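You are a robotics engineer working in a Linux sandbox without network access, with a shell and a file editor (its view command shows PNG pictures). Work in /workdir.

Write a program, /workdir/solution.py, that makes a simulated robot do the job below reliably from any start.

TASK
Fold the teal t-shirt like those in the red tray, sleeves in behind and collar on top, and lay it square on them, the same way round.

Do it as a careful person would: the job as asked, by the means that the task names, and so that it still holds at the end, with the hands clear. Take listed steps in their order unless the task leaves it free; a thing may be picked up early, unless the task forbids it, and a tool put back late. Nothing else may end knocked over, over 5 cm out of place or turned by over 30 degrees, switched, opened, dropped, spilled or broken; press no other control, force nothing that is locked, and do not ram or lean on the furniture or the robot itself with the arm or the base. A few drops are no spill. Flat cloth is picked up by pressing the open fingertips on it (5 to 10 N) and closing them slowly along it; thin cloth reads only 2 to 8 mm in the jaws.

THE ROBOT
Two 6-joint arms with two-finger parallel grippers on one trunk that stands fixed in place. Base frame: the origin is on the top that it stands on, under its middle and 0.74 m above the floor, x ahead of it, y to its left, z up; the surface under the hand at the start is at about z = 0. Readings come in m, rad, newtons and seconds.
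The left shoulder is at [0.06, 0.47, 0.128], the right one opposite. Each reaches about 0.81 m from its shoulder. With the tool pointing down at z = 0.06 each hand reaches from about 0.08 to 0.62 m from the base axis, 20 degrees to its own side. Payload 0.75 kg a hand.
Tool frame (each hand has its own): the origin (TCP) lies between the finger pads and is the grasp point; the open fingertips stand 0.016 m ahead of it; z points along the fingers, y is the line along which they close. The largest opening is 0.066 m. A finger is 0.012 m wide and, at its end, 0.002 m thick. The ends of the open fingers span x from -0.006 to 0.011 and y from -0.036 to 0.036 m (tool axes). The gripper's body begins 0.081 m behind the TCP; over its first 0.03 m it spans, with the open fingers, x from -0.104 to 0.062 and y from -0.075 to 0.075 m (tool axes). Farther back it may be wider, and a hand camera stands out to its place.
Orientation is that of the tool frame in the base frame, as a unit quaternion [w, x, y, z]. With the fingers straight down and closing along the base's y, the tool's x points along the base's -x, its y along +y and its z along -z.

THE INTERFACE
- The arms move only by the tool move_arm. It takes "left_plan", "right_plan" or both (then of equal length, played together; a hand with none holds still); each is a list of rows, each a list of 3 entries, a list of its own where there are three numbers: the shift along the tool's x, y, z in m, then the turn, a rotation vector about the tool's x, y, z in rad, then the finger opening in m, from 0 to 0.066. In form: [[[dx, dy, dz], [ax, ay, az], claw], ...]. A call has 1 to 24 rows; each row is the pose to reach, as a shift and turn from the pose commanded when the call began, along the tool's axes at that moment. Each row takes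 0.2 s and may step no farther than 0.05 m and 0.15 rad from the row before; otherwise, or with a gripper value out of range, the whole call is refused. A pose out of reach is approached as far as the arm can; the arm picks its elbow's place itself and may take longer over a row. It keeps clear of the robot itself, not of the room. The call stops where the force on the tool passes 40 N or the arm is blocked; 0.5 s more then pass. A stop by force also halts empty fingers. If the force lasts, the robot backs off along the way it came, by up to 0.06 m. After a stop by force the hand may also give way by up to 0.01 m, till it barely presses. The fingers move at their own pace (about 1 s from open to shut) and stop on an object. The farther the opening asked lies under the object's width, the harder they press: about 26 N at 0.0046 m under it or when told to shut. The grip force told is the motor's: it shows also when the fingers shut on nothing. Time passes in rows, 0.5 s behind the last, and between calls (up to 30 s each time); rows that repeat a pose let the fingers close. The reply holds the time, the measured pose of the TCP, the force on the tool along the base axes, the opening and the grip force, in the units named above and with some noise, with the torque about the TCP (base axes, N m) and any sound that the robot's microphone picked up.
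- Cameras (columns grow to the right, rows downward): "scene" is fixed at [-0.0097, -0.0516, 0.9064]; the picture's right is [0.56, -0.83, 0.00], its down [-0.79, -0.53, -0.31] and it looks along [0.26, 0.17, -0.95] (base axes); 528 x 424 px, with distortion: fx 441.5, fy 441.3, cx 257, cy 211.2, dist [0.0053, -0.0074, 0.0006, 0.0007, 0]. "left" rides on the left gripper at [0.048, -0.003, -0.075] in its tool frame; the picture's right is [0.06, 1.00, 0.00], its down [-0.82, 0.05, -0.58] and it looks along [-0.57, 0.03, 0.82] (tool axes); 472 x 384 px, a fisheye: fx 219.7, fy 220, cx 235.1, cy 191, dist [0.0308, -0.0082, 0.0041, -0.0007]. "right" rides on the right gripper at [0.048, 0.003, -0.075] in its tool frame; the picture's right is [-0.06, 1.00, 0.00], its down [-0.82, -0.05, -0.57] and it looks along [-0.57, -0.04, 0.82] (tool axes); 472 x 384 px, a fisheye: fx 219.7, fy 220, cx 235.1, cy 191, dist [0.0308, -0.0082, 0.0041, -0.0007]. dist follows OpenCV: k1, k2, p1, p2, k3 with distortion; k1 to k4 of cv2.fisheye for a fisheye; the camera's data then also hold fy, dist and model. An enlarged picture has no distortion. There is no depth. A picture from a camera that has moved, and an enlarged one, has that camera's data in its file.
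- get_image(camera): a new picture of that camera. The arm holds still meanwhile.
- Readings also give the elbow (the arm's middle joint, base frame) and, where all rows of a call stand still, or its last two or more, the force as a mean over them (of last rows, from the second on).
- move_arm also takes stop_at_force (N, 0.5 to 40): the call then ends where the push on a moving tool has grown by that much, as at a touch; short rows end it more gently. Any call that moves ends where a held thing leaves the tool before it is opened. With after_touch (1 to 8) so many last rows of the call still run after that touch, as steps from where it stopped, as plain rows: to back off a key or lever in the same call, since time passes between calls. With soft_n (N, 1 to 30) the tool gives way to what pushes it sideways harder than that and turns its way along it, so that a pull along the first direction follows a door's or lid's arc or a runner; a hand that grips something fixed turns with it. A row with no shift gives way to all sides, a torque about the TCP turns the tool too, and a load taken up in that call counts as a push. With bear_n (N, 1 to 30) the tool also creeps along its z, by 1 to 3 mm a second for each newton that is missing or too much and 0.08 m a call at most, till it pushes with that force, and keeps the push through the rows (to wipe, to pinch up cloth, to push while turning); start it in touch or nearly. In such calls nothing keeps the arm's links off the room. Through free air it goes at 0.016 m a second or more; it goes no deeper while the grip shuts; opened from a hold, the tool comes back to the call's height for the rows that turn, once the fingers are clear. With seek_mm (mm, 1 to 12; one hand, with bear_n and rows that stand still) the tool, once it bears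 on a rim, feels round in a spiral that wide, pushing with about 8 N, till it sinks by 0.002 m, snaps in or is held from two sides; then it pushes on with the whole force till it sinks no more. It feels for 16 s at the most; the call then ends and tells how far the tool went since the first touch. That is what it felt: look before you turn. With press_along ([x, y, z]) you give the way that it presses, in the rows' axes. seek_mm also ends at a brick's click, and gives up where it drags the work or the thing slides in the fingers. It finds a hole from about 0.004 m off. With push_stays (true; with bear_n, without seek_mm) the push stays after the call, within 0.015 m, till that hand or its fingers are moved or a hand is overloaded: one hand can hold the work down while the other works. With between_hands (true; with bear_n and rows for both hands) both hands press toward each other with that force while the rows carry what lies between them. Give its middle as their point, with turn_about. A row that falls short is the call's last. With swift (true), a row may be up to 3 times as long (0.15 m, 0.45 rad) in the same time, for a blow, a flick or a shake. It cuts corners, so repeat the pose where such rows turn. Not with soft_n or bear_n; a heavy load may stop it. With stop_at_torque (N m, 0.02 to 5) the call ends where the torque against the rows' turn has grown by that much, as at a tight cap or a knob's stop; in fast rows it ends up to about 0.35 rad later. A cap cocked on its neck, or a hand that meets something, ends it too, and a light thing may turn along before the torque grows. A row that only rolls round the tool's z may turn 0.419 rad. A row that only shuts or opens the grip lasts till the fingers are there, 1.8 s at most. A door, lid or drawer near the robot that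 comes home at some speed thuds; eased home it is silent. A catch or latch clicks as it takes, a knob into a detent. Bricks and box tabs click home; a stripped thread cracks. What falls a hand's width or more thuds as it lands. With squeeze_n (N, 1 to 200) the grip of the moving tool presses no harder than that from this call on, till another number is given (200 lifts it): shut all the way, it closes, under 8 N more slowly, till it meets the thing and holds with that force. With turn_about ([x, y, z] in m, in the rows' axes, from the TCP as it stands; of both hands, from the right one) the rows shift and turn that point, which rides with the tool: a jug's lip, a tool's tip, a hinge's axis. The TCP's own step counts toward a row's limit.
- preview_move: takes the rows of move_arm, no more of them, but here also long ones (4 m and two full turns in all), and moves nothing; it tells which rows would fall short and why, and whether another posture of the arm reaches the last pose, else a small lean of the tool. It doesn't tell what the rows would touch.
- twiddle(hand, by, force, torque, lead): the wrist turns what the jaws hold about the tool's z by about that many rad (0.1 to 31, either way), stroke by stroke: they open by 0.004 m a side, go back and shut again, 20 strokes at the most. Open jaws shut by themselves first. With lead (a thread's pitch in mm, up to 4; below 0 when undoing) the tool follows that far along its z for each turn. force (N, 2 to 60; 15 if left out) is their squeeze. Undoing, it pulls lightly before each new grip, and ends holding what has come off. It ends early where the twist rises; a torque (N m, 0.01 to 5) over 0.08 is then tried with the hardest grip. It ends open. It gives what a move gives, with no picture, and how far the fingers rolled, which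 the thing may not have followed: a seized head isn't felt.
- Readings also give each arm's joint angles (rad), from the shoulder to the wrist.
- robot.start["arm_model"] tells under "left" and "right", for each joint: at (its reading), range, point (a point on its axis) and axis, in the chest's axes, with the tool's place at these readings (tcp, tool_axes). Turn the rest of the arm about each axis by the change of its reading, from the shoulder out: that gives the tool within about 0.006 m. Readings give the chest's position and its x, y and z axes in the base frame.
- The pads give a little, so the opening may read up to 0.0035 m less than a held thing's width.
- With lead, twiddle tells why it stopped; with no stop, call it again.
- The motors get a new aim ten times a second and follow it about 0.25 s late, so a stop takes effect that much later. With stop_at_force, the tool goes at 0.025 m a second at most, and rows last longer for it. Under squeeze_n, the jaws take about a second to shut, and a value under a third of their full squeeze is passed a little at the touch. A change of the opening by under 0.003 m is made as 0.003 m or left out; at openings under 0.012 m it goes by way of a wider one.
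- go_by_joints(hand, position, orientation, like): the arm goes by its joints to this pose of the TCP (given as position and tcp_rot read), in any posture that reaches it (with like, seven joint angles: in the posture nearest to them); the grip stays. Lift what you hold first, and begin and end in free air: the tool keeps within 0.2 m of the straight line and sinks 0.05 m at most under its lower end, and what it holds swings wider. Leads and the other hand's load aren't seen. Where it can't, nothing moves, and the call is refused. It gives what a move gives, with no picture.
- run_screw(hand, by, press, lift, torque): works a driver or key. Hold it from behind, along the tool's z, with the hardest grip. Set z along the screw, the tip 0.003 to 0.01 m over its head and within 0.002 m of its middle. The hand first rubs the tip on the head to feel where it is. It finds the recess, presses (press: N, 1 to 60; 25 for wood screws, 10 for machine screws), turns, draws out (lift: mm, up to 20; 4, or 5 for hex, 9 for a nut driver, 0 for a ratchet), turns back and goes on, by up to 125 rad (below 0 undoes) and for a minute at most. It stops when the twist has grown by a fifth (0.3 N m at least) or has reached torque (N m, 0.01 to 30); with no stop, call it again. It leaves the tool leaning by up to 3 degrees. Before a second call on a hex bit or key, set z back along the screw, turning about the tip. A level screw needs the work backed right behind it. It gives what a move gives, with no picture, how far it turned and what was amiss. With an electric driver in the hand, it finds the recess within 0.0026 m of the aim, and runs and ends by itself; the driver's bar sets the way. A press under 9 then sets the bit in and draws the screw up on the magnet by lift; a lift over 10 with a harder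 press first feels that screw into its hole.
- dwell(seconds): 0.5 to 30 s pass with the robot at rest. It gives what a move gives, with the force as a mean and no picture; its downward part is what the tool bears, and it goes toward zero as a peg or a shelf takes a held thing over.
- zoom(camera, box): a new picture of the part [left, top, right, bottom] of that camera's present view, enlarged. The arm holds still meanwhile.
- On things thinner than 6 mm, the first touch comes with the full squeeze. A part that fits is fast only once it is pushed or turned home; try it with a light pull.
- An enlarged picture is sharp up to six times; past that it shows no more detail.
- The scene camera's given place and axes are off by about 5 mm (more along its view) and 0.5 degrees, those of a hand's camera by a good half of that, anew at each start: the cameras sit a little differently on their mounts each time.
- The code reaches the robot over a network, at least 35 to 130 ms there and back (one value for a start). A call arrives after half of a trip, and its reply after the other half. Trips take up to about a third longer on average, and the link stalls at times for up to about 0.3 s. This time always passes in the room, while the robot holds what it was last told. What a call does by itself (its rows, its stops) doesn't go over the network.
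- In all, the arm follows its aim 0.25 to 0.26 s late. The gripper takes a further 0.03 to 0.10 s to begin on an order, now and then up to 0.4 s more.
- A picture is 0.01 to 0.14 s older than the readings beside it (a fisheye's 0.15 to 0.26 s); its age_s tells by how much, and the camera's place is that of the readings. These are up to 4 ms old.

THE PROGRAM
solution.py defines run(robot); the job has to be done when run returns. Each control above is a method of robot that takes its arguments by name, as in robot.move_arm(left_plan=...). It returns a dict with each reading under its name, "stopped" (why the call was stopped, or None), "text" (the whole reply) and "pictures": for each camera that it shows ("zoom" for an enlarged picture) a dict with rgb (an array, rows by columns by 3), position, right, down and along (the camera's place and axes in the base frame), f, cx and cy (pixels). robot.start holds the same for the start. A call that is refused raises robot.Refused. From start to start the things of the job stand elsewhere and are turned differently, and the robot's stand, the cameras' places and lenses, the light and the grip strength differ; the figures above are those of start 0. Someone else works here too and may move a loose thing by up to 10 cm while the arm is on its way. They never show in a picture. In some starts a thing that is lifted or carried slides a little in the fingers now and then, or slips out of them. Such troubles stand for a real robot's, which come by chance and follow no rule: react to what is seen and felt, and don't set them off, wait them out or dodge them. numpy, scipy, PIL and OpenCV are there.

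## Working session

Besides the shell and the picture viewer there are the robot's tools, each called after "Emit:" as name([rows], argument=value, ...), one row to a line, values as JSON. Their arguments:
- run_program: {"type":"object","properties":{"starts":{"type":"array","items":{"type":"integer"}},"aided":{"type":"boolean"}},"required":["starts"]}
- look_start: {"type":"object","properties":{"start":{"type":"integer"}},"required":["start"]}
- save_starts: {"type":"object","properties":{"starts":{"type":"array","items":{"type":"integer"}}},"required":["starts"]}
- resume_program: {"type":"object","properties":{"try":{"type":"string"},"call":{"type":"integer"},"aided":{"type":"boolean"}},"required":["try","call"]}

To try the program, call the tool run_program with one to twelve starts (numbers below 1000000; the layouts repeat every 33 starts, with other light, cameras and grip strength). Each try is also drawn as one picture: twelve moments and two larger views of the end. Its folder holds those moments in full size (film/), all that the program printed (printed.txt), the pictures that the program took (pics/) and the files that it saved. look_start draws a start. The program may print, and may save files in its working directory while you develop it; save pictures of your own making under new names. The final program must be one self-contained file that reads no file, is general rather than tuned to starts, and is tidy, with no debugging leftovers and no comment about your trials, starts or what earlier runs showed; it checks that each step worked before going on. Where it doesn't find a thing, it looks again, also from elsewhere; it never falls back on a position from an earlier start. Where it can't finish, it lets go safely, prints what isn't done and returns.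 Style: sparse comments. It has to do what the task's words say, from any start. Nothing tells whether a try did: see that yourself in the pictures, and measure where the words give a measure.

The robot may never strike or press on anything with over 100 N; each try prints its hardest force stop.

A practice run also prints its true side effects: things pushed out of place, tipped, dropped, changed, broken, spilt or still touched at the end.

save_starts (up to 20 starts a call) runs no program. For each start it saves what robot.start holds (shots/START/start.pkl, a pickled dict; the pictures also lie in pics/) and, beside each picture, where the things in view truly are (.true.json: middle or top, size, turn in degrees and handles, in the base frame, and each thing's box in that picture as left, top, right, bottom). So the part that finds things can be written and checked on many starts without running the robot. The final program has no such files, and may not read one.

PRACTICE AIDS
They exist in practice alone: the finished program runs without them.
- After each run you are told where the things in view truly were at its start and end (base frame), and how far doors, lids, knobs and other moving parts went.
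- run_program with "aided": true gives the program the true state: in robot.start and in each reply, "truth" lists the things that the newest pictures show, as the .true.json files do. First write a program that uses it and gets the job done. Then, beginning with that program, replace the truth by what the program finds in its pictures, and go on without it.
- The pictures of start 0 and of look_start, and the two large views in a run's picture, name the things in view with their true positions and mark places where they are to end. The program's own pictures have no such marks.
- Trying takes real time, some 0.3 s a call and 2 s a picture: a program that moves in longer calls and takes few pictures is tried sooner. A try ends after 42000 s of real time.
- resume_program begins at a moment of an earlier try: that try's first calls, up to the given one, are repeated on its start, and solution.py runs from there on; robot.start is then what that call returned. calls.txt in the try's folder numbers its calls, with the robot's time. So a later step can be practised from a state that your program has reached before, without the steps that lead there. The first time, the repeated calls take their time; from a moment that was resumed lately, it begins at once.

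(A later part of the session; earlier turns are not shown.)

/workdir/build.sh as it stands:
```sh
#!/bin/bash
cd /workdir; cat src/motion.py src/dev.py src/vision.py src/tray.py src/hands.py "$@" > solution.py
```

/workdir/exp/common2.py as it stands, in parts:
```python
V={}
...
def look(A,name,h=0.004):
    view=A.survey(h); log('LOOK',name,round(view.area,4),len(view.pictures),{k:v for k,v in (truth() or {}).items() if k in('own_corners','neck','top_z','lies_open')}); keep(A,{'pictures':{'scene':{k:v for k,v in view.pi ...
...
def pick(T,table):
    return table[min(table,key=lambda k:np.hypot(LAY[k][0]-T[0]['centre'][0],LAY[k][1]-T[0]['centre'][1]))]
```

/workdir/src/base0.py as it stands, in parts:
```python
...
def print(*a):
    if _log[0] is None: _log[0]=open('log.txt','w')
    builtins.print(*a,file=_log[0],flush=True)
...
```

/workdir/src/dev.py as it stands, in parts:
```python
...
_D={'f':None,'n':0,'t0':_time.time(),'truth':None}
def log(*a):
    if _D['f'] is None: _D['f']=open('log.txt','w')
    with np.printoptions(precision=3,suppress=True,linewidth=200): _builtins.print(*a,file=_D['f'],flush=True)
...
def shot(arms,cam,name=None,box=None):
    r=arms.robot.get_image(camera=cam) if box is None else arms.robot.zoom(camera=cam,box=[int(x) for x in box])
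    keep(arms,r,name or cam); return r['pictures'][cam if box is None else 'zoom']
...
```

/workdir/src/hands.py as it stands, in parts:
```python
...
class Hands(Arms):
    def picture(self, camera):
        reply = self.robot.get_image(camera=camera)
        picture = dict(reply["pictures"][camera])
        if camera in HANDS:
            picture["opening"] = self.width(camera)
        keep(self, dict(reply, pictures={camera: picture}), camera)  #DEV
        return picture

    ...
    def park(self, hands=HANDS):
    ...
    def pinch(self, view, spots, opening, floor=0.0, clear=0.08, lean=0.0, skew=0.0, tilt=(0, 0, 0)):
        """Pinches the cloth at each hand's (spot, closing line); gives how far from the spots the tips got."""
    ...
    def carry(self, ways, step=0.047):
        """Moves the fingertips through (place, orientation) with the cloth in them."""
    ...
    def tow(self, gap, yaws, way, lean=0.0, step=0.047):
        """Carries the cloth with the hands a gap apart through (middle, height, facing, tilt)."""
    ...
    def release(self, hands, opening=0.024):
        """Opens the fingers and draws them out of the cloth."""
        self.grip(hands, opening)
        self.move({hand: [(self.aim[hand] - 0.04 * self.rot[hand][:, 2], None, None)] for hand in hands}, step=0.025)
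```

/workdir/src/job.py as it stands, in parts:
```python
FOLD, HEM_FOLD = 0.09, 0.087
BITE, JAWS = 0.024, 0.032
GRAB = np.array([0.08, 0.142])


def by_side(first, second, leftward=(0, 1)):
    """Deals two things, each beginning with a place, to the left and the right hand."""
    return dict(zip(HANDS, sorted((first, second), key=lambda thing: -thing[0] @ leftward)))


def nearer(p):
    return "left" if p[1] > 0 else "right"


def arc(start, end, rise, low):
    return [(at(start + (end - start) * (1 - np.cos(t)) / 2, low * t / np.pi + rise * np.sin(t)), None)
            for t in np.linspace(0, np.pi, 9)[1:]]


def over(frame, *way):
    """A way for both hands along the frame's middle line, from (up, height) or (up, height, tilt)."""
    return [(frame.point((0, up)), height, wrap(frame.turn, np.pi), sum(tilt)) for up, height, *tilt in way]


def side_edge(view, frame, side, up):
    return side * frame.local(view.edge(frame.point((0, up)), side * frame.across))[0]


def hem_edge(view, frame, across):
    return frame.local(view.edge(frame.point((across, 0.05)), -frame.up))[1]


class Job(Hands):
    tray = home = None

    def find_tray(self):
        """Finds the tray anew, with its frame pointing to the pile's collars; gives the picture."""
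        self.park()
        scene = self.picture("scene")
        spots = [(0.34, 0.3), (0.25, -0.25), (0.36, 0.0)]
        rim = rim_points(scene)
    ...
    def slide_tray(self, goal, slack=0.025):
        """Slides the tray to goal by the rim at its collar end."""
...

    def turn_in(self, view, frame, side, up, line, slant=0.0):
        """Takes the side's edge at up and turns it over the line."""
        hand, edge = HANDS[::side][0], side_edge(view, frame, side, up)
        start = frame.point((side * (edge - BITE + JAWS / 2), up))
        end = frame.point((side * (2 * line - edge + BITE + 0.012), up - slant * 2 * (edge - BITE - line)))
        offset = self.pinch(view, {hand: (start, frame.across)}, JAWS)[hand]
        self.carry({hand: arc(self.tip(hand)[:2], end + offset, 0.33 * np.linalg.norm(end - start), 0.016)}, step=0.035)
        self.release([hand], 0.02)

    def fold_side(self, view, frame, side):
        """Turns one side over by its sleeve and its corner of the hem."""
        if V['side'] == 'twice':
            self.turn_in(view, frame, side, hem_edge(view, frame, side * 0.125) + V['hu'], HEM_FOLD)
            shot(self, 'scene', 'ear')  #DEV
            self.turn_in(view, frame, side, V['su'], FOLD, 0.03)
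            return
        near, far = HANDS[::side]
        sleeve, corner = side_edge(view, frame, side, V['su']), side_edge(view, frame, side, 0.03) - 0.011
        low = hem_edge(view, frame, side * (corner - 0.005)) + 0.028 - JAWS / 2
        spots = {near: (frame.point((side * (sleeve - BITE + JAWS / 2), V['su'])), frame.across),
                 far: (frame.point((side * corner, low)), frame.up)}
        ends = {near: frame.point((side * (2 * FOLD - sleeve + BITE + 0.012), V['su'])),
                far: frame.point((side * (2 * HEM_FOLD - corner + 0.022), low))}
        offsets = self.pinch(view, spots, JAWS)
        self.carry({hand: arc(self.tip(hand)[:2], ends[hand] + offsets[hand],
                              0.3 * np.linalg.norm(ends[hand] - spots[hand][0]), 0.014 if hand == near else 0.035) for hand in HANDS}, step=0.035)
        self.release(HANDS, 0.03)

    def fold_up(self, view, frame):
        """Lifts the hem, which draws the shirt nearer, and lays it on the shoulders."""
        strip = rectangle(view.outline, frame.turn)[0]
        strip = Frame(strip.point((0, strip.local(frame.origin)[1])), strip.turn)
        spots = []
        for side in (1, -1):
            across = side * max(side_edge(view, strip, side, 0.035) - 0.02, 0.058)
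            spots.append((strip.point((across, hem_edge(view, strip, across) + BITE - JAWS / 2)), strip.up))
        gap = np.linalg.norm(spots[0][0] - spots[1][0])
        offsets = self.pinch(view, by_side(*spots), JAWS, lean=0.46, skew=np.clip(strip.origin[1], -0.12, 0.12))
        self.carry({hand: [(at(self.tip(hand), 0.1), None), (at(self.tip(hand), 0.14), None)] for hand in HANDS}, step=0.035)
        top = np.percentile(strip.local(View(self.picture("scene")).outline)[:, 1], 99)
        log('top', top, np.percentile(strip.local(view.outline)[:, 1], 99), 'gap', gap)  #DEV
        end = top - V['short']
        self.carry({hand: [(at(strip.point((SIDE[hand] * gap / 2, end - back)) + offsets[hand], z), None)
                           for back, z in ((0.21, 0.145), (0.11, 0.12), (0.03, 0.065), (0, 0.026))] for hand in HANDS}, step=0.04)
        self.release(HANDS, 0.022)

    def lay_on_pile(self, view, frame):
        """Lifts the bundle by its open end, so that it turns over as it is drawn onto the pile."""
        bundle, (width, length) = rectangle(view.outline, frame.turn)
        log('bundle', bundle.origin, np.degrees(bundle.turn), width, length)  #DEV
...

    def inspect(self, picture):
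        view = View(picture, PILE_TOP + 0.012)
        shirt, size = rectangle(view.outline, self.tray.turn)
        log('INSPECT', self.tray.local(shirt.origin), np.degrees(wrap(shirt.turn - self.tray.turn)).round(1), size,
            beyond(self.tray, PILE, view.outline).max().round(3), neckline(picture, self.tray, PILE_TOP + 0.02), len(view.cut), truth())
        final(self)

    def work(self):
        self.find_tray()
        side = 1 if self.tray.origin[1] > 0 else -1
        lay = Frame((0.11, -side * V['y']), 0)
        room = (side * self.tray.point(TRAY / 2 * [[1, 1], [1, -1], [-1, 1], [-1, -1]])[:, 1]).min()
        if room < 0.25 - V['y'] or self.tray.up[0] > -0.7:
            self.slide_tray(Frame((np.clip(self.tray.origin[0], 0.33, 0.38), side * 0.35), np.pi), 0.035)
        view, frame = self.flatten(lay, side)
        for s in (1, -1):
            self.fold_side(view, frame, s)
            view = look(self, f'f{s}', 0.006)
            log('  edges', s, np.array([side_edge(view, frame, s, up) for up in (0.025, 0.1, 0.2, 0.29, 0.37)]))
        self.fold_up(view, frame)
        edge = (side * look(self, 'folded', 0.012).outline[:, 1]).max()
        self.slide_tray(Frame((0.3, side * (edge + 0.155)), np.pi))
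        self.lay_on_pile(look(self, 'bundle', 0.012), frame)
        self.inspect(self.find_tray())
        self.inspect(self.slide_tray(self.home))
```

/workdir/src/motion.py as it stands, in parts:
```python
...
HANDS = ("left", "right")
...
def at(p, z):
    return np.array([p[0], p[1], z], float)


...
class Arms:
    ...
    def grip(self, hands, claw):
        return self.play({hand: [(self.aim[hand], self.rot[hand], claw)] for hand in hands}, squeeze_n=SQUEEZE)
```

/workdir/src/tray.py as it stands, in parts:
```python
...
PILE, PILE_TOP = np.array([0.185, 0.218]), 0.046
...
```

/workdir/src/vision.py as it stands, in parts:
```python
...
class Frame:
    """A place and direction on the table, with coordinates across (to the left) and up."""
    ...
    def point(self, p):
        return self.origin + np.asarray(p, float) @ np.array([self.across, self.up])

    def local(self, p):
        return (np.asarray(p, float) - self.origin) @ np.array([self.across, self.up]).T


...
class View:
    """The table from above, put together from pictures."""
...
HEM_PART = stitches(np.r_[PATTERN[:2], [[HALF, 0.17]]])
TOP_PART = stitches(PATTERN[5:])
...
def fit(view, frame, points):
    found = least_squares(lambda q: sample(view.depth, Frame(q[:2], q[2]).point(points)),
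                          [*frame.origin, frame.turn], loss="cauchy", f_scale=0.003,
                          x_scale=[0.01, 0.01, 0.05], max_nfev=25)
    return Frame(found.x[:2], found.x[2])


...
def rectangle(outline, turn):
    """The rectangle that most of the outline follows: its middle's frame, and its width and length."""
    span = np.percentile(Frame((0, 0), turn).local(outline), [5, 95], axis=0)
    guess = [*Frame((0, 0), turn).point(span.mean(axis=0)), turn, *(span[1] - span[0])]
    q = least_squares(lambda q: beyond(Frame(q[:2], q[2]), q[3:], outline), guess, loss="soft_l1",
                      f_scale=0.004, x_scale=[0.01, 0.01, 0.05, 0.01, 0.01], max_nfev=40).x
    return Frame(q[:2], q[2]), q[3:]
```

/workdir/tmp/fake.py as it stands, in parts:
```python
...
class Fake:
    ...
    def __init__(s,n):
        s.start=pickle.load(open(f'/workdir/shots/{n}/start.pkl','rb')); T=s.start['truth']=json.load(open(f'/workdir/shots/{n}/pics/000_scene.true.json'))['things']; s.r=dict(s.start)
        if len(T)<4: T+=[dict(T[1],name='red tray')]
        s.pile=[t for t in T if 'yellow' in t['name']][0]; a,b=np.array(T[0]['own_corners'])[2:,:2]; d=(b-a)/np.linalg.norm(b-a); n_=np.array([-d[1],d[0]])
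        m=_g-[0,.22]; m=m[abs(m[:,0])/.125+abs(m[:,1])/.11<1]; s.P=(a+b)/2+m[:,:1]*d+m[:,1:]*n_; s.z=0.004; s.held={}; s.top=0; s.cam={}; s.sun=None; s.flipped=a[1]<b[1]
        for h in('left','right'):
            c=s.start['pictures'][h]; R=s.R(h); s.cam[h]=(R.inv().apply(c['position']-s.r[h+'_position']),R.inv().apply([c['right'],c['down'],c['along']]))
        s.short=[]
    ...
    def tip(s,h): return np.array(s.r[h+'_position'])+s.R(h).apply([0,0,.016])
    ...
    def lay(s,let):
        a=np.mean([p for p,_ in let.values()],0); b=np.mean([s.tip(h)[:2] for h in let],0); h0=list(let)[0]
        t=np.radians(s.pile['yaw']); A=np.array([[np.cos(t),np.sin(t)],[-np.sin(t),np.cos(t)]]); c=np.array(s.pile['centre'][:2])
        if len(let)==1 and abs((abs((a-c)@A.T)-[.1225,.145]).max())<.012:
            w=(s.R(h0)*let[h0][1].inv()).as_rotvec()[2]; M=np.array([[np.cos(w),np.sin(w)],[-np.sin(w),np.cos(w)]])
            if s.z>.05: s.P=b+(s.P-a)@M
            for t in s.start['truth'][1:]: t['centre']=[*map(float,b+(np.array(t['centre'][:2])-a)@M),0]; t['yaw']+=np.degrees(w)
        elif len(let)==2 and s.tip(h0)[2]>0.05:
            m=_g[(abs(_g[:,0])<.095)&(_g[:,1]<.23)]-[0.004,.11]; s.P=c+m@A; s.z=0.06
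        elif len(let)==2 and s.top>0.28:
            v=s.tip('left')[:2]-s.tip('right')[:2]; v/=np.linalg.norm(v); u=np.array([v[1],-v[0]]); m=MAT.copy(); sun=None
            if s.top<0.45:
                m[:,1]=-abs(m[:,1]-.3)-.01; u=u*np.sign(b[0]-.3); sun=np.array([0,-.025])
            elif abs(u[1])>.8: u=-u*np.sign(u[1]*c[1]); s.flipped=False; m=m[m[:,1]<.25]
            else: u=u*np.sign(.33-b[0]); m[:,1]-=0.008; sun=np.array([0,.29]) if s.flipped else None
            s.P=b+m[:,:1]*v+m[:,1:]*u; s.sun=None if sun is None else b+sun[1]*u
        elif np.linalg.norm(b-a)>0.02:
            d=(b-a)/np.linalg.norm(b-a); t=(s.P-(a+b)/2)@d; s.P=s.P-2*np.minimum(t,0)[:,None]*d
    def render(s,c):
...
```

View /workdir/tmp/v.png

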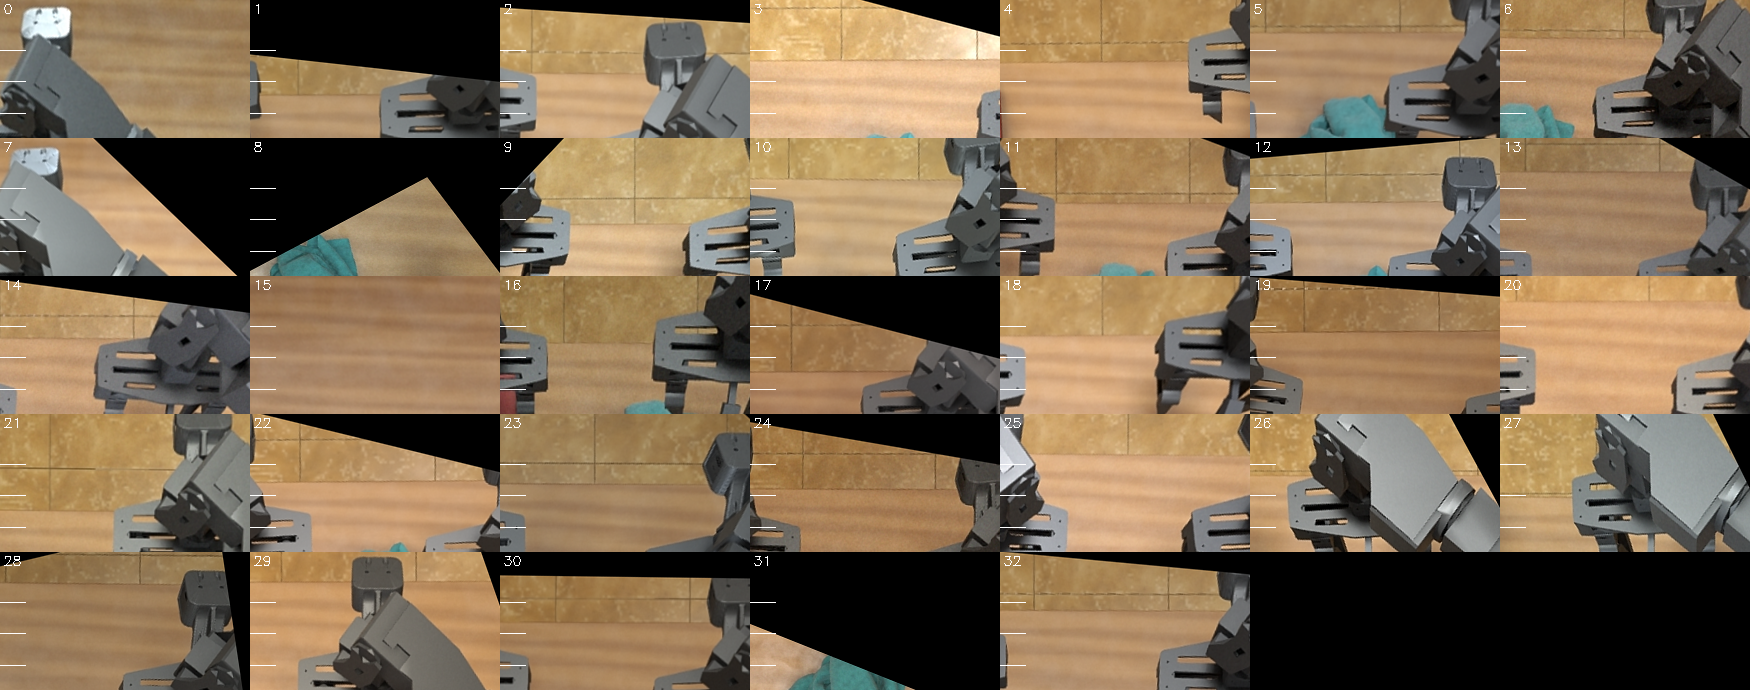

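```bash
cd /workdir; mkdir -p old/src015; cp src/*.py old/src015/; python3 - <<'E'
s=open('src/job.py').read()
a=s.index('    def turn_in'); b=s.index('    def inspect')
s=s[:a]+'''    def fold_side(self, view, frame, side):
        """Turns one side over by its sleeve and its corner of the hem."""
        near, far = HANDS[::side]
        sleeve, corner = side_edge(view, frame, side, 0.29), side_edge(view, frame, side, 0.03) - 0.015
        low = hem_edge(view, frame, side * corner) + 0.026 - JAWS / 2
        spots = {near: (frame.point((side * (sleeve - BITE + JAWS / 2), 0.29)), frame.across),
                 far: (frame.point((side * corner, low)), frame.up)}
        ends = {near: frame.point((side * (2 * FOLD - sleeve + BITE + 0.012), 0.29)),
                far: frame.point((side * (2 * HEM_FOLD - corner + 0.016), low))}
        offsets = self.pinch(view, spots, JAWS)
        self.carry({hand: arc(self.tip(hand)[:2], ends[hand] + offsets[hand],
                              0.3 * np.linalg.norm(ends[hand] - spots[hand][0]), 0.014 if hand == near else V['hz'])
                    for hand in HANDS}, step=0.035)
        self.release(HANDS, 0.024)

    def draw_nearer(self, view, strip):
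        """Draws the strip by its hem until the shoulders are well on the table."""
        hem = strip.point((0, 0))
        hand = nearer(hem)
        self.pinch(view, {hand: (hem + 0.012 * strip.up, strip.up)}, 0.036, lean=0.35)
        self.carry({hand: [(at(self.tip(hand)[:2] - (hem[0] - 0.078) * share * strip.up, 0.012), None)
                           for share in (0.1, 1)]}, step=0.025)
        self.release([hand])

    def fold_down(self, view, strip):
        """Lifts the shoulders, which draws the strip back out, and lays them on the hem."""
        spots, lean = [], 0.42
        for side in (1, -1):
            across = side * np.clip(side_edge(view, strip, side, 0.38) - V['inset'], 0.064, 0.085)
            spots.append((view.edge(strip.point((across, 0.35)), strip.up) - V['inside'] * strip.up, strip.up))
        offsets = self.pinch(view, by_side(*spots), V['opening'], lean=lean, tilt=V['tilt'] * at(strip.across, 0))
        gap = np.linalg.norm(spots[0][0] + offsets["left"] - spots[1][0] - offsets["right"]) + 0.002
        middle = np.mean([spot for spot, _ in spots], axis=0)
        line = Frame(strip.point((strip.local(middle)[0], 0)) + np.mean(list(offsets.values()), axis=0), strip.turn)
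        top = strip.local(middle)[1]
        self.tow(gap, INWARD, over(line, (top + 0.005, 0.05, V['tilt']), (top + 0.025, 0.14, 0)), lean, step=0.035)
        lifted = View(self.picture("scene"))
        hem = np.median([hem_edge(lifted, Frame(strip.point((0, 0.08)), strip.turn), across) for across in (-0.04, -0.02, 0, 0.02, 0.04)]) + 0.08
        log('drag', hem, 'top', top, 'gap', gap)  #DEV
        if not 0.035 < hem < 0.11:
            hem = 0.07
        end = hem - V['short']
        self.tow(gap, INWARD, over(line, (end + 0.21, 0.15), (end + 0.11, 0.125), (end + 0.03, 0.068, -V['rt']), (end, V['rz'], -V['rt'])), lean, step=0.04)
        for hand in HANDS: shot(self, hand, 'down')  #DEV
        self.release(HANDS, 0.03)

    def lay_on_pile(self, view, frame):
        """Draws the bundle onto the pile by its fold; its open end trails all the way, which keeps it shut."""
        bundle, (width, length) = rectangle(view.outline, frame.turn)
        log('bundle', bundle.origin, np.degrees(bundle.turn), width, length)  #DEV
        lean = 0.42
        spots = [(view.edge(bundle.point((across, 0)), bundle.up) - V['fi'] * bundle.up, bundle.up) for across in (0.068, -0.068)]
        offsets = self.pinch(view, by_side(*spots), 0.04, lean=lean, tilt=V['ft'] * at(bundle.across, 0))
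        gap = np.linalg.norm(spots[0][0] + offsets["left"] - spots[1][0] - offsets["right"]) + 0.002
        bend = 0.21 - V['z'] - length / 2
        self.tow(gap, INWARD, over(bundle, (length / 2 - 0.03, 0.07), (bend, V['z'])) + over(self.tray, (0.17, V['z'])), lean, step=0.035)
        shot(self, 'scene', 'air')  #DEV
        self.tow(gap, INWARD, over(self.tray, (0.08, 0.145), (-0.02, 0.115), (-0.075, 0.085), (-0.098, PILE_TOP + 0.024)), lean, step=0.03)
        for hand in HANDS: shot(self, hand, 'laid')  #DEV
        self.release(HANDS, 0.03)

'''+s[b:]
s=s.replace("GRAB = np.array([0.08, 0.142])\n","GRAB = np.array([0.08, 0.142])\nINWARD = {\"left\": -np.pi / 2, \"right\": np.pi / 2}\n")
s=s.replace('''class Job(Hands):''','''def find_strip(view, turn):
    """The frame of the shirt with its sides turned in, from the middle of its hem."""
    strip, (_, length) = rectangle(view.outline, turn)
    return Frame(view.edge(strip.point((0, 0.06 - length / 2)), -strip.up), strip.turn)


class Job(Hands):''')
a=s.index("        for s in (1, -1):\n            self.fold_side"); b=s.index("        self.inspect(self.find_tray())")
s=s[:a]+'''        for s in (1, -1):
            self.fold_side(view, frame, s)
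            view = look(self, f'f{s}', 0.006)
            if s == 1:
                old, frame = frame, fit(view, frame, np.r_[HEM_PART[HEM_PART[:, 0] < 0], TOP_PART[TOP_PART[:, 0] < 0.05]])
                log('  moved', old.local(frame.point([(0, 0), (0, 0.4)])).ravel())
            log('  edges', s, np.array([side_edge(view, frame, s, up) for up in (0.025, 0.1, 0.2, 0.29, 0.37)]))
        self.draw_nearer(view, find_strip(view, frame.turn))
        view = look(self, 'near', 0.006)
        self.fold_down(view, find_strip(view, frame.turn))
        edge = (side * look(self, 'folded', 0.012).outline[:, 1]).max()
        self.slide_tray(Frame((0.365, side * (edge + 0.175)), np.pi))
        self.lay_on_pile(look(self, 'bundle', 0.012), frame)
'''+s[b:]
s=s.replace("-side * V['y']), 0)","-side * 0.085), 0)").replace("room < 0.25 - V['y']","room < 0.165")
open('src/job.py','w').write(s)
s=open('tmp/fake.py').read()
s=s.replace("        elif len(let)==2 and s.tip(h0)[2]>0.05:","        elif len(let)==1: s.P=s.P+b-a\n        elif len(let)==2 and s.tip(h0)[2]>0.055:")
s=s.replace("d=(b-a)/np.linalg.norm(b-a); t=","d=(b-a)/np.linalg.norm(b-a)\n            if d[0]<-.8: s.P=s.P-.07*d; a=a-.07*d\n            t=")
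open('tmp/fake.py','w').write(s)
E
cat > exp/e10.py <<'E'
def run(robot):
    A=Job(robot); T=robot.start['truth']; _D['truth']=T
    V.update(zip(('hz','inset','inside','opening','tilt','rt','rz','short','fi','ft','z'),pick(T,{
      17:(.014,.02,.012,.044,.15,.25,.03,.015,.008,0,.145),
      9:(.03,.02,.008,.034,.15,.25,.04,.015,.008,.15,.145),
      2:(.014,.028,.008,.034,0,.25,.03,.015,.008,0,.13),
      29:(.03,.016,.012,.044,.25,.1,.03,.015,.004,0,.145),
      14:(.014,.02,.010,.04,.1,.35,.045,.01,.012,.15,.16),
      6:(.03,.024,.010,.04,.2,0,.04,.02,.008,0,.145)}))); log(V)
    try: A.work()
    except Setback as e:
        log('SETBACK',e,A.reading['text']); print('setback',e); A.grip(HANDS,0.04); look(A,'fail')
    A.park()
E
./build.sh src/job.py exp/common2.py exp/e10.py; python3 tmp/fake.py 17 9 2 29 14 6; grep -v "pic\|aim\|TRAY\|  tray" /tmp/fk/14/log.txt | sed -n '/edges -1/,/INSPECT/p' | cut -c1-150
```

```text
17 ok 196 short: [] 0 roll 1.56 bend (np.float64(0.39), 'right', [0.13, -0.17, 0.05], 119)
9 ok 196 short: [] 0 roll 1.42 bend (np.float64(0.41), 'right', [0.12, -0.09, 0.0], 98)
2 ok 199 short: [] 0 roll 1.42 bend (np.float64(0.39), 'right', [0.13, -0.16, 0.05], 118)
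29 ok 200 short: [] 0 roll 1.56 bend (np.float64(0.38), 'right', [0.13, -0.17, 0.05], 123)
14 ok 199 short: [] 0 roll 1.42 bend (np.float64(0.4), 'left', [0.12, -0.12, 0.03], 85)
6 ok 195 short: [] 0 roll 1.42 bend (np.float64(0.41), 'right', [0.12, -0.09, 0.0], 97)
  edges -1 [0.1 0.1 0.1 0.1 0.1]
  mv68 t=95.8 w=30 n=12  | r [0.124, -0.083, 0.05] e[0, 0, 0] r0 F[0, 0, 0] g36.0/0
  mv70 t=97.0 w=31 n=3  | r [0.123, -0.087, 0.011] e[0, 0, 0] r0 F[0, 0, 0] g36.0/0
  mv71 t=97.8 w=31 n=1  | r [0.123, -0.087, 0.002] e[0, 0, 0] r0 F[0, 0, 0] g36.0/0
  mv72 t=100.6 w=31 n=1  | r [0.123, -0.087, 0.002] e[0, 0, 0] r0 F[0, 0, 0] g4.0/15
  mv74 t=101.8 w=31 n=3  | r [0.089, -0.087, 0.028] e[0, 0, 0] r0 F[0, 0, 0] g4.0/15
  mv75 t=104.6 w=31 n=1  | r [0.089, -0.087, 0.028] e[0, 0, 0] r0 F[0, 0, 0] g24.0/0
  mv76 t=105.6 w=31 n=2  | r [0.089, -0.1, 0.066] e[0, 0, 0] r0 F[0, 0, 0] g24.0/0
  mv77 t=108.8 w=31 n=13  | r [0.25, -0.52, 0.2] e[0, 0, 0] r0 F[0, 0, 0] g24.0/0
LOOK near 0.0857 1 {'top_z': 0.111, 'own_corners': [[0.381, 0.026, 0.001], [0.31, 0.01, 0.001], [0.244, 0.107, 0.001], [0.365, -0.058, 0.001]], 'lies_
  mv79 t=112.0 w=31 n=13  | l [0.485, 0.002, 0.05] e[0, 0, 0] r0 F[0, 0, 0] g40.0/0 | r [0.488, -0.166, 0.05] e[0, 0, 0] r0 F[0, 0, 0] g40.0/0
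  mv82 t=113.2 w=31 n=3  | l [0.484, 0.005, 0.011] e[0, 0, 0] r0 F[0, 0, 0] g40.0/0 | r [0.484, -0.173, 0.011] e[0, 0, 0] r0 F[0, 0, 0] g40.0/0
  mv83 t=114.0 w=31 n=1  | l [0.484, 0.005, 0.002] e[0, 0, 0] r0 F[0, 0, 0] g40.0/0 | r [0.484, -0.173, 0.002] e[0, 0, 0] r0 F[0, 0, 0] g40.0/0
  mv84 t=116.8 w=31 n=1  | l [0.484, 0.005, 0.002] e[0, 0, 0] r0 F[0, 0, 0] g4.0/15 | r [0.484, -0.173, 0.002] e[0, 0, 0] r0 F[0, 0, 0] g4.0/15
  mv87 t=118.39999999999999 w=31 n=5  | l [0.505, 0.007, 0.155] e[0, 0, 0] r0 F[0, 0, 0] g4.0/15 | r [0.507, -0.174, 0.156] e[0, 0, 0] r0 F[0, 0, 0] g
drag -1.3877787807814457e-17 top 0.4065 gap 0.17232334884753592
  mv89 t=121.19999999999999 w=31 n=11  | l [0.131, 0.005, 0.06] e[0, 0, 0] r0 F[0, 0, 0] g4.0/15 | r [0.13, -0.173, 0.06] e[0, 0, 0] r0 F[0, 0, 0] g4.
  mv92 t=123.99999999999999 w=31 n=1  | l [0.131, 0.005, 0.06] e[0, 0, 0] r0 F[0, 0, 0] g30.0/0 | r [0.13, -0.173, 0.06] e[0, 0, 0] r0 F[0, 0, 0] g30.
  mv93 t=124.99999999999999 w=31 n=2  | l [0.118, 0.022, 0.095] e[0, 0, 0] r0 F[0, 0, 0] g30.0/0 | r [0.118, -0.189, 0.095] e[0, 0, 0] r0 F[0, 0, 0] g
  mv94 t=128.2 w=31 n=13  | l [0.25, 0.48, 0.2] e[0, 0, 0] r0 F[0, 0, 0] g30.0/0 | r [0.25, -0.52, 0.2] e[0, 0, 0] r0 F[0, 0, 0] g30.0/0
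LOOK folded 0.046 1 {'top_z': 0.111, 'own_corners': [[0.381, 0.026, 0.001], [0.31, 0.01, 0.001], [0.244, 0.107, 0.001], [0.365, -0.058, 0.001]], 'lies
  mv97 t=129.79999999999998 w=31 n=5  | l [0.365, 0.361, 0.35] e[0, 0, 0] r0 F[0, 0, 0] g66.0/0
  mv99 t=132.6 w=32 n=11  | l [0.232, 0.286, 0.106] e[0, 0, 0] r0 F[0, 0, 0] g32.0/0
  rim 40 -0.0010865567772228718
  mv101 t=133.79999999999998 w=32 n=3  | l [0.232, 0.286, 0.017] e[0, 0, 0] r0 F[0, 0, 0] g32.0/0
  mv102 t=134.6 w=32 n=1  | l [0.232, 0.286, 0.018] e[0, 0, 0] r0 F[0, 0, 0] g32.0/0
  mv103 t=137.4 w=32 n=1  | l [0.232, 0.286, 0.018] e[0, 0, 0] r0 F[0, 0, 0] g4.0/15
  mv104 t=139.6 w=32 n=8  | l [0.227, 0.106, 0.022] e[0, 0, 0] r0 F[0, 0, 0] g4.0/15
  mv105 t=142.4 w=32 n=1  | l [0.227, 0.106, 0.022] e[0, 0, 0] r0 F[0, 0, 0] g18.0/0
  mv106 t=143.4 w=32 n=2  | l [0.227, 0.106, 0.062] e[0, 0, 0] r0 F[0, 0, 0] g18.0/0
  mv107 t=146.6 w=32 n=13  | l [0.25, 0.48, 0.2] e[0, 0, 0] r0 F[0, 0, 0] g18.0/0
  mv109 t=148.6 w=32 n=7  | l [0.342, 0.216, 0.35] e[0, 0, 0] r0 F[0, 0, 0] g66.0/0
  mv111 t=150.6 w=32 n=7  | l [0.25, 0.48, 0.2] e[0, 0, 0] r0 F[0, 0, 0] g66.0/0
LOOK bundle 0.046 1 {'top_z': 0.111, 'own_corners': [[0.381, 0.026, 0.001], [0.31, 0.01, 0.001], [0.244, 0.107, 0.001], [0.365, -0.058, 0.001]], 'lies
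bundle [ 0.227 -0.08 ] -0.02862397948933986 0.19918678164249903 0.2290241145622401
  mv113 t=153.6 w=32 n=12  | l [0.332, -0.009, 0.062] e[0, 0, 0] r0 F[0, 0, 0] g40.0/0 | r [0.334, -0.151, 0.062] e[0, 0, 0] r0 F[0, 0, 0] g40.0/0
  mv116 t=155.0 w=33 n=4  | l [0.332, -0.004, 0.011] e[0, 0, 0] r0 F[0, 0, 0] g40.0/0 | r [0.333, -0.16, 0.011] e[0, 0, 0] r0 F[0, 0, 0] g40.0/0
  mv117 t=155.8 w=33 n=1  | l [0.332, -0.004, 0.002] e[0, 0, 0] r0 F[0, 0, 0] g40.0/0 | r [0.333, -0.16, 0.002] e[0, 0, 0] r0 F[0, 0, 0] g40.0/0
  mv118 t=158.60000000000002 w=33 n=1  | l [0.332, -0.004, 0.002] e[0, 0, 0] r0 F[0, 0, 0] g4.0/15 | r [0.333, -0.16, 0.002] e[0, 0, 0] r0 F[0, 0, 0] 
  mv121 t=162.40000000000003 w=33 n=16  | l [0.192, 0.267, 0.176] e[0, 0, 0] r0 F[0, 0, 0] g4.0/15 | r [0.197, 0.109, 0.176] e[0, 0, 0] r0 F[0, 0, 0] 
  mv123 t=165.00000000000003 w=33 n=10  | l [0.46, 0.277, 0.086] e[0, 0, 0] r0 F[0, 0, 0] g4.0/15 | r [0.461, 0.113, 0.084] e[0, 0, 0] r0 F[0, 0, 0] g
  mv126 t=167.80000000000004 w=33 n=1  | l [0.46, 0.277, 0.086] e[0, 0, 0] r0 F[0, 0, 0] g30.0/0 | r [0.461, 0.113, 0.084] e[0, 0, 0] r0 F[0, 0, 0] g3
  mv127 t=168.80000000000004 w=33 n=2  | l [0.459, 0.293, 0.123] e[0, 0, 0] r0 F[0, 0, 0] g30.0/0 | r [0.454, 0.086, 0.112] e[0, 0, 0] r0 F[0, 0, 0] g
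  mv128 t=172.40000000000003 w=33 n=15  | l [0.25, 0.48, 0.2] e[0, 0, 0] r0 F[0, 0, 0] g30.0/0 | r [0.25, -0.52, 0.2] e[0, 0, 0] r0 F[0, 0, 0] g30.0/0
  mv130 t=174.40000000000003 w=33 n=7  | l [0.341, 0.215, 0.35] e[0, 0, 0] r0 F[0, 0, 0] g66.0/0
  mv132 t=175.40000000000003 w=33 n=2  | l [0.264, 0.177, 0.35] e[0, 0, 0] r0 F[0, 0, 0] g66.0/0
INSPECT [0.002 0.007] -0.4 [0.188 0.222] 0.01 (np.float32(5.0812677e-08), (np.float64(0.008000000000000028), np.float64(0.10800000000000004))) 74 {'na
```

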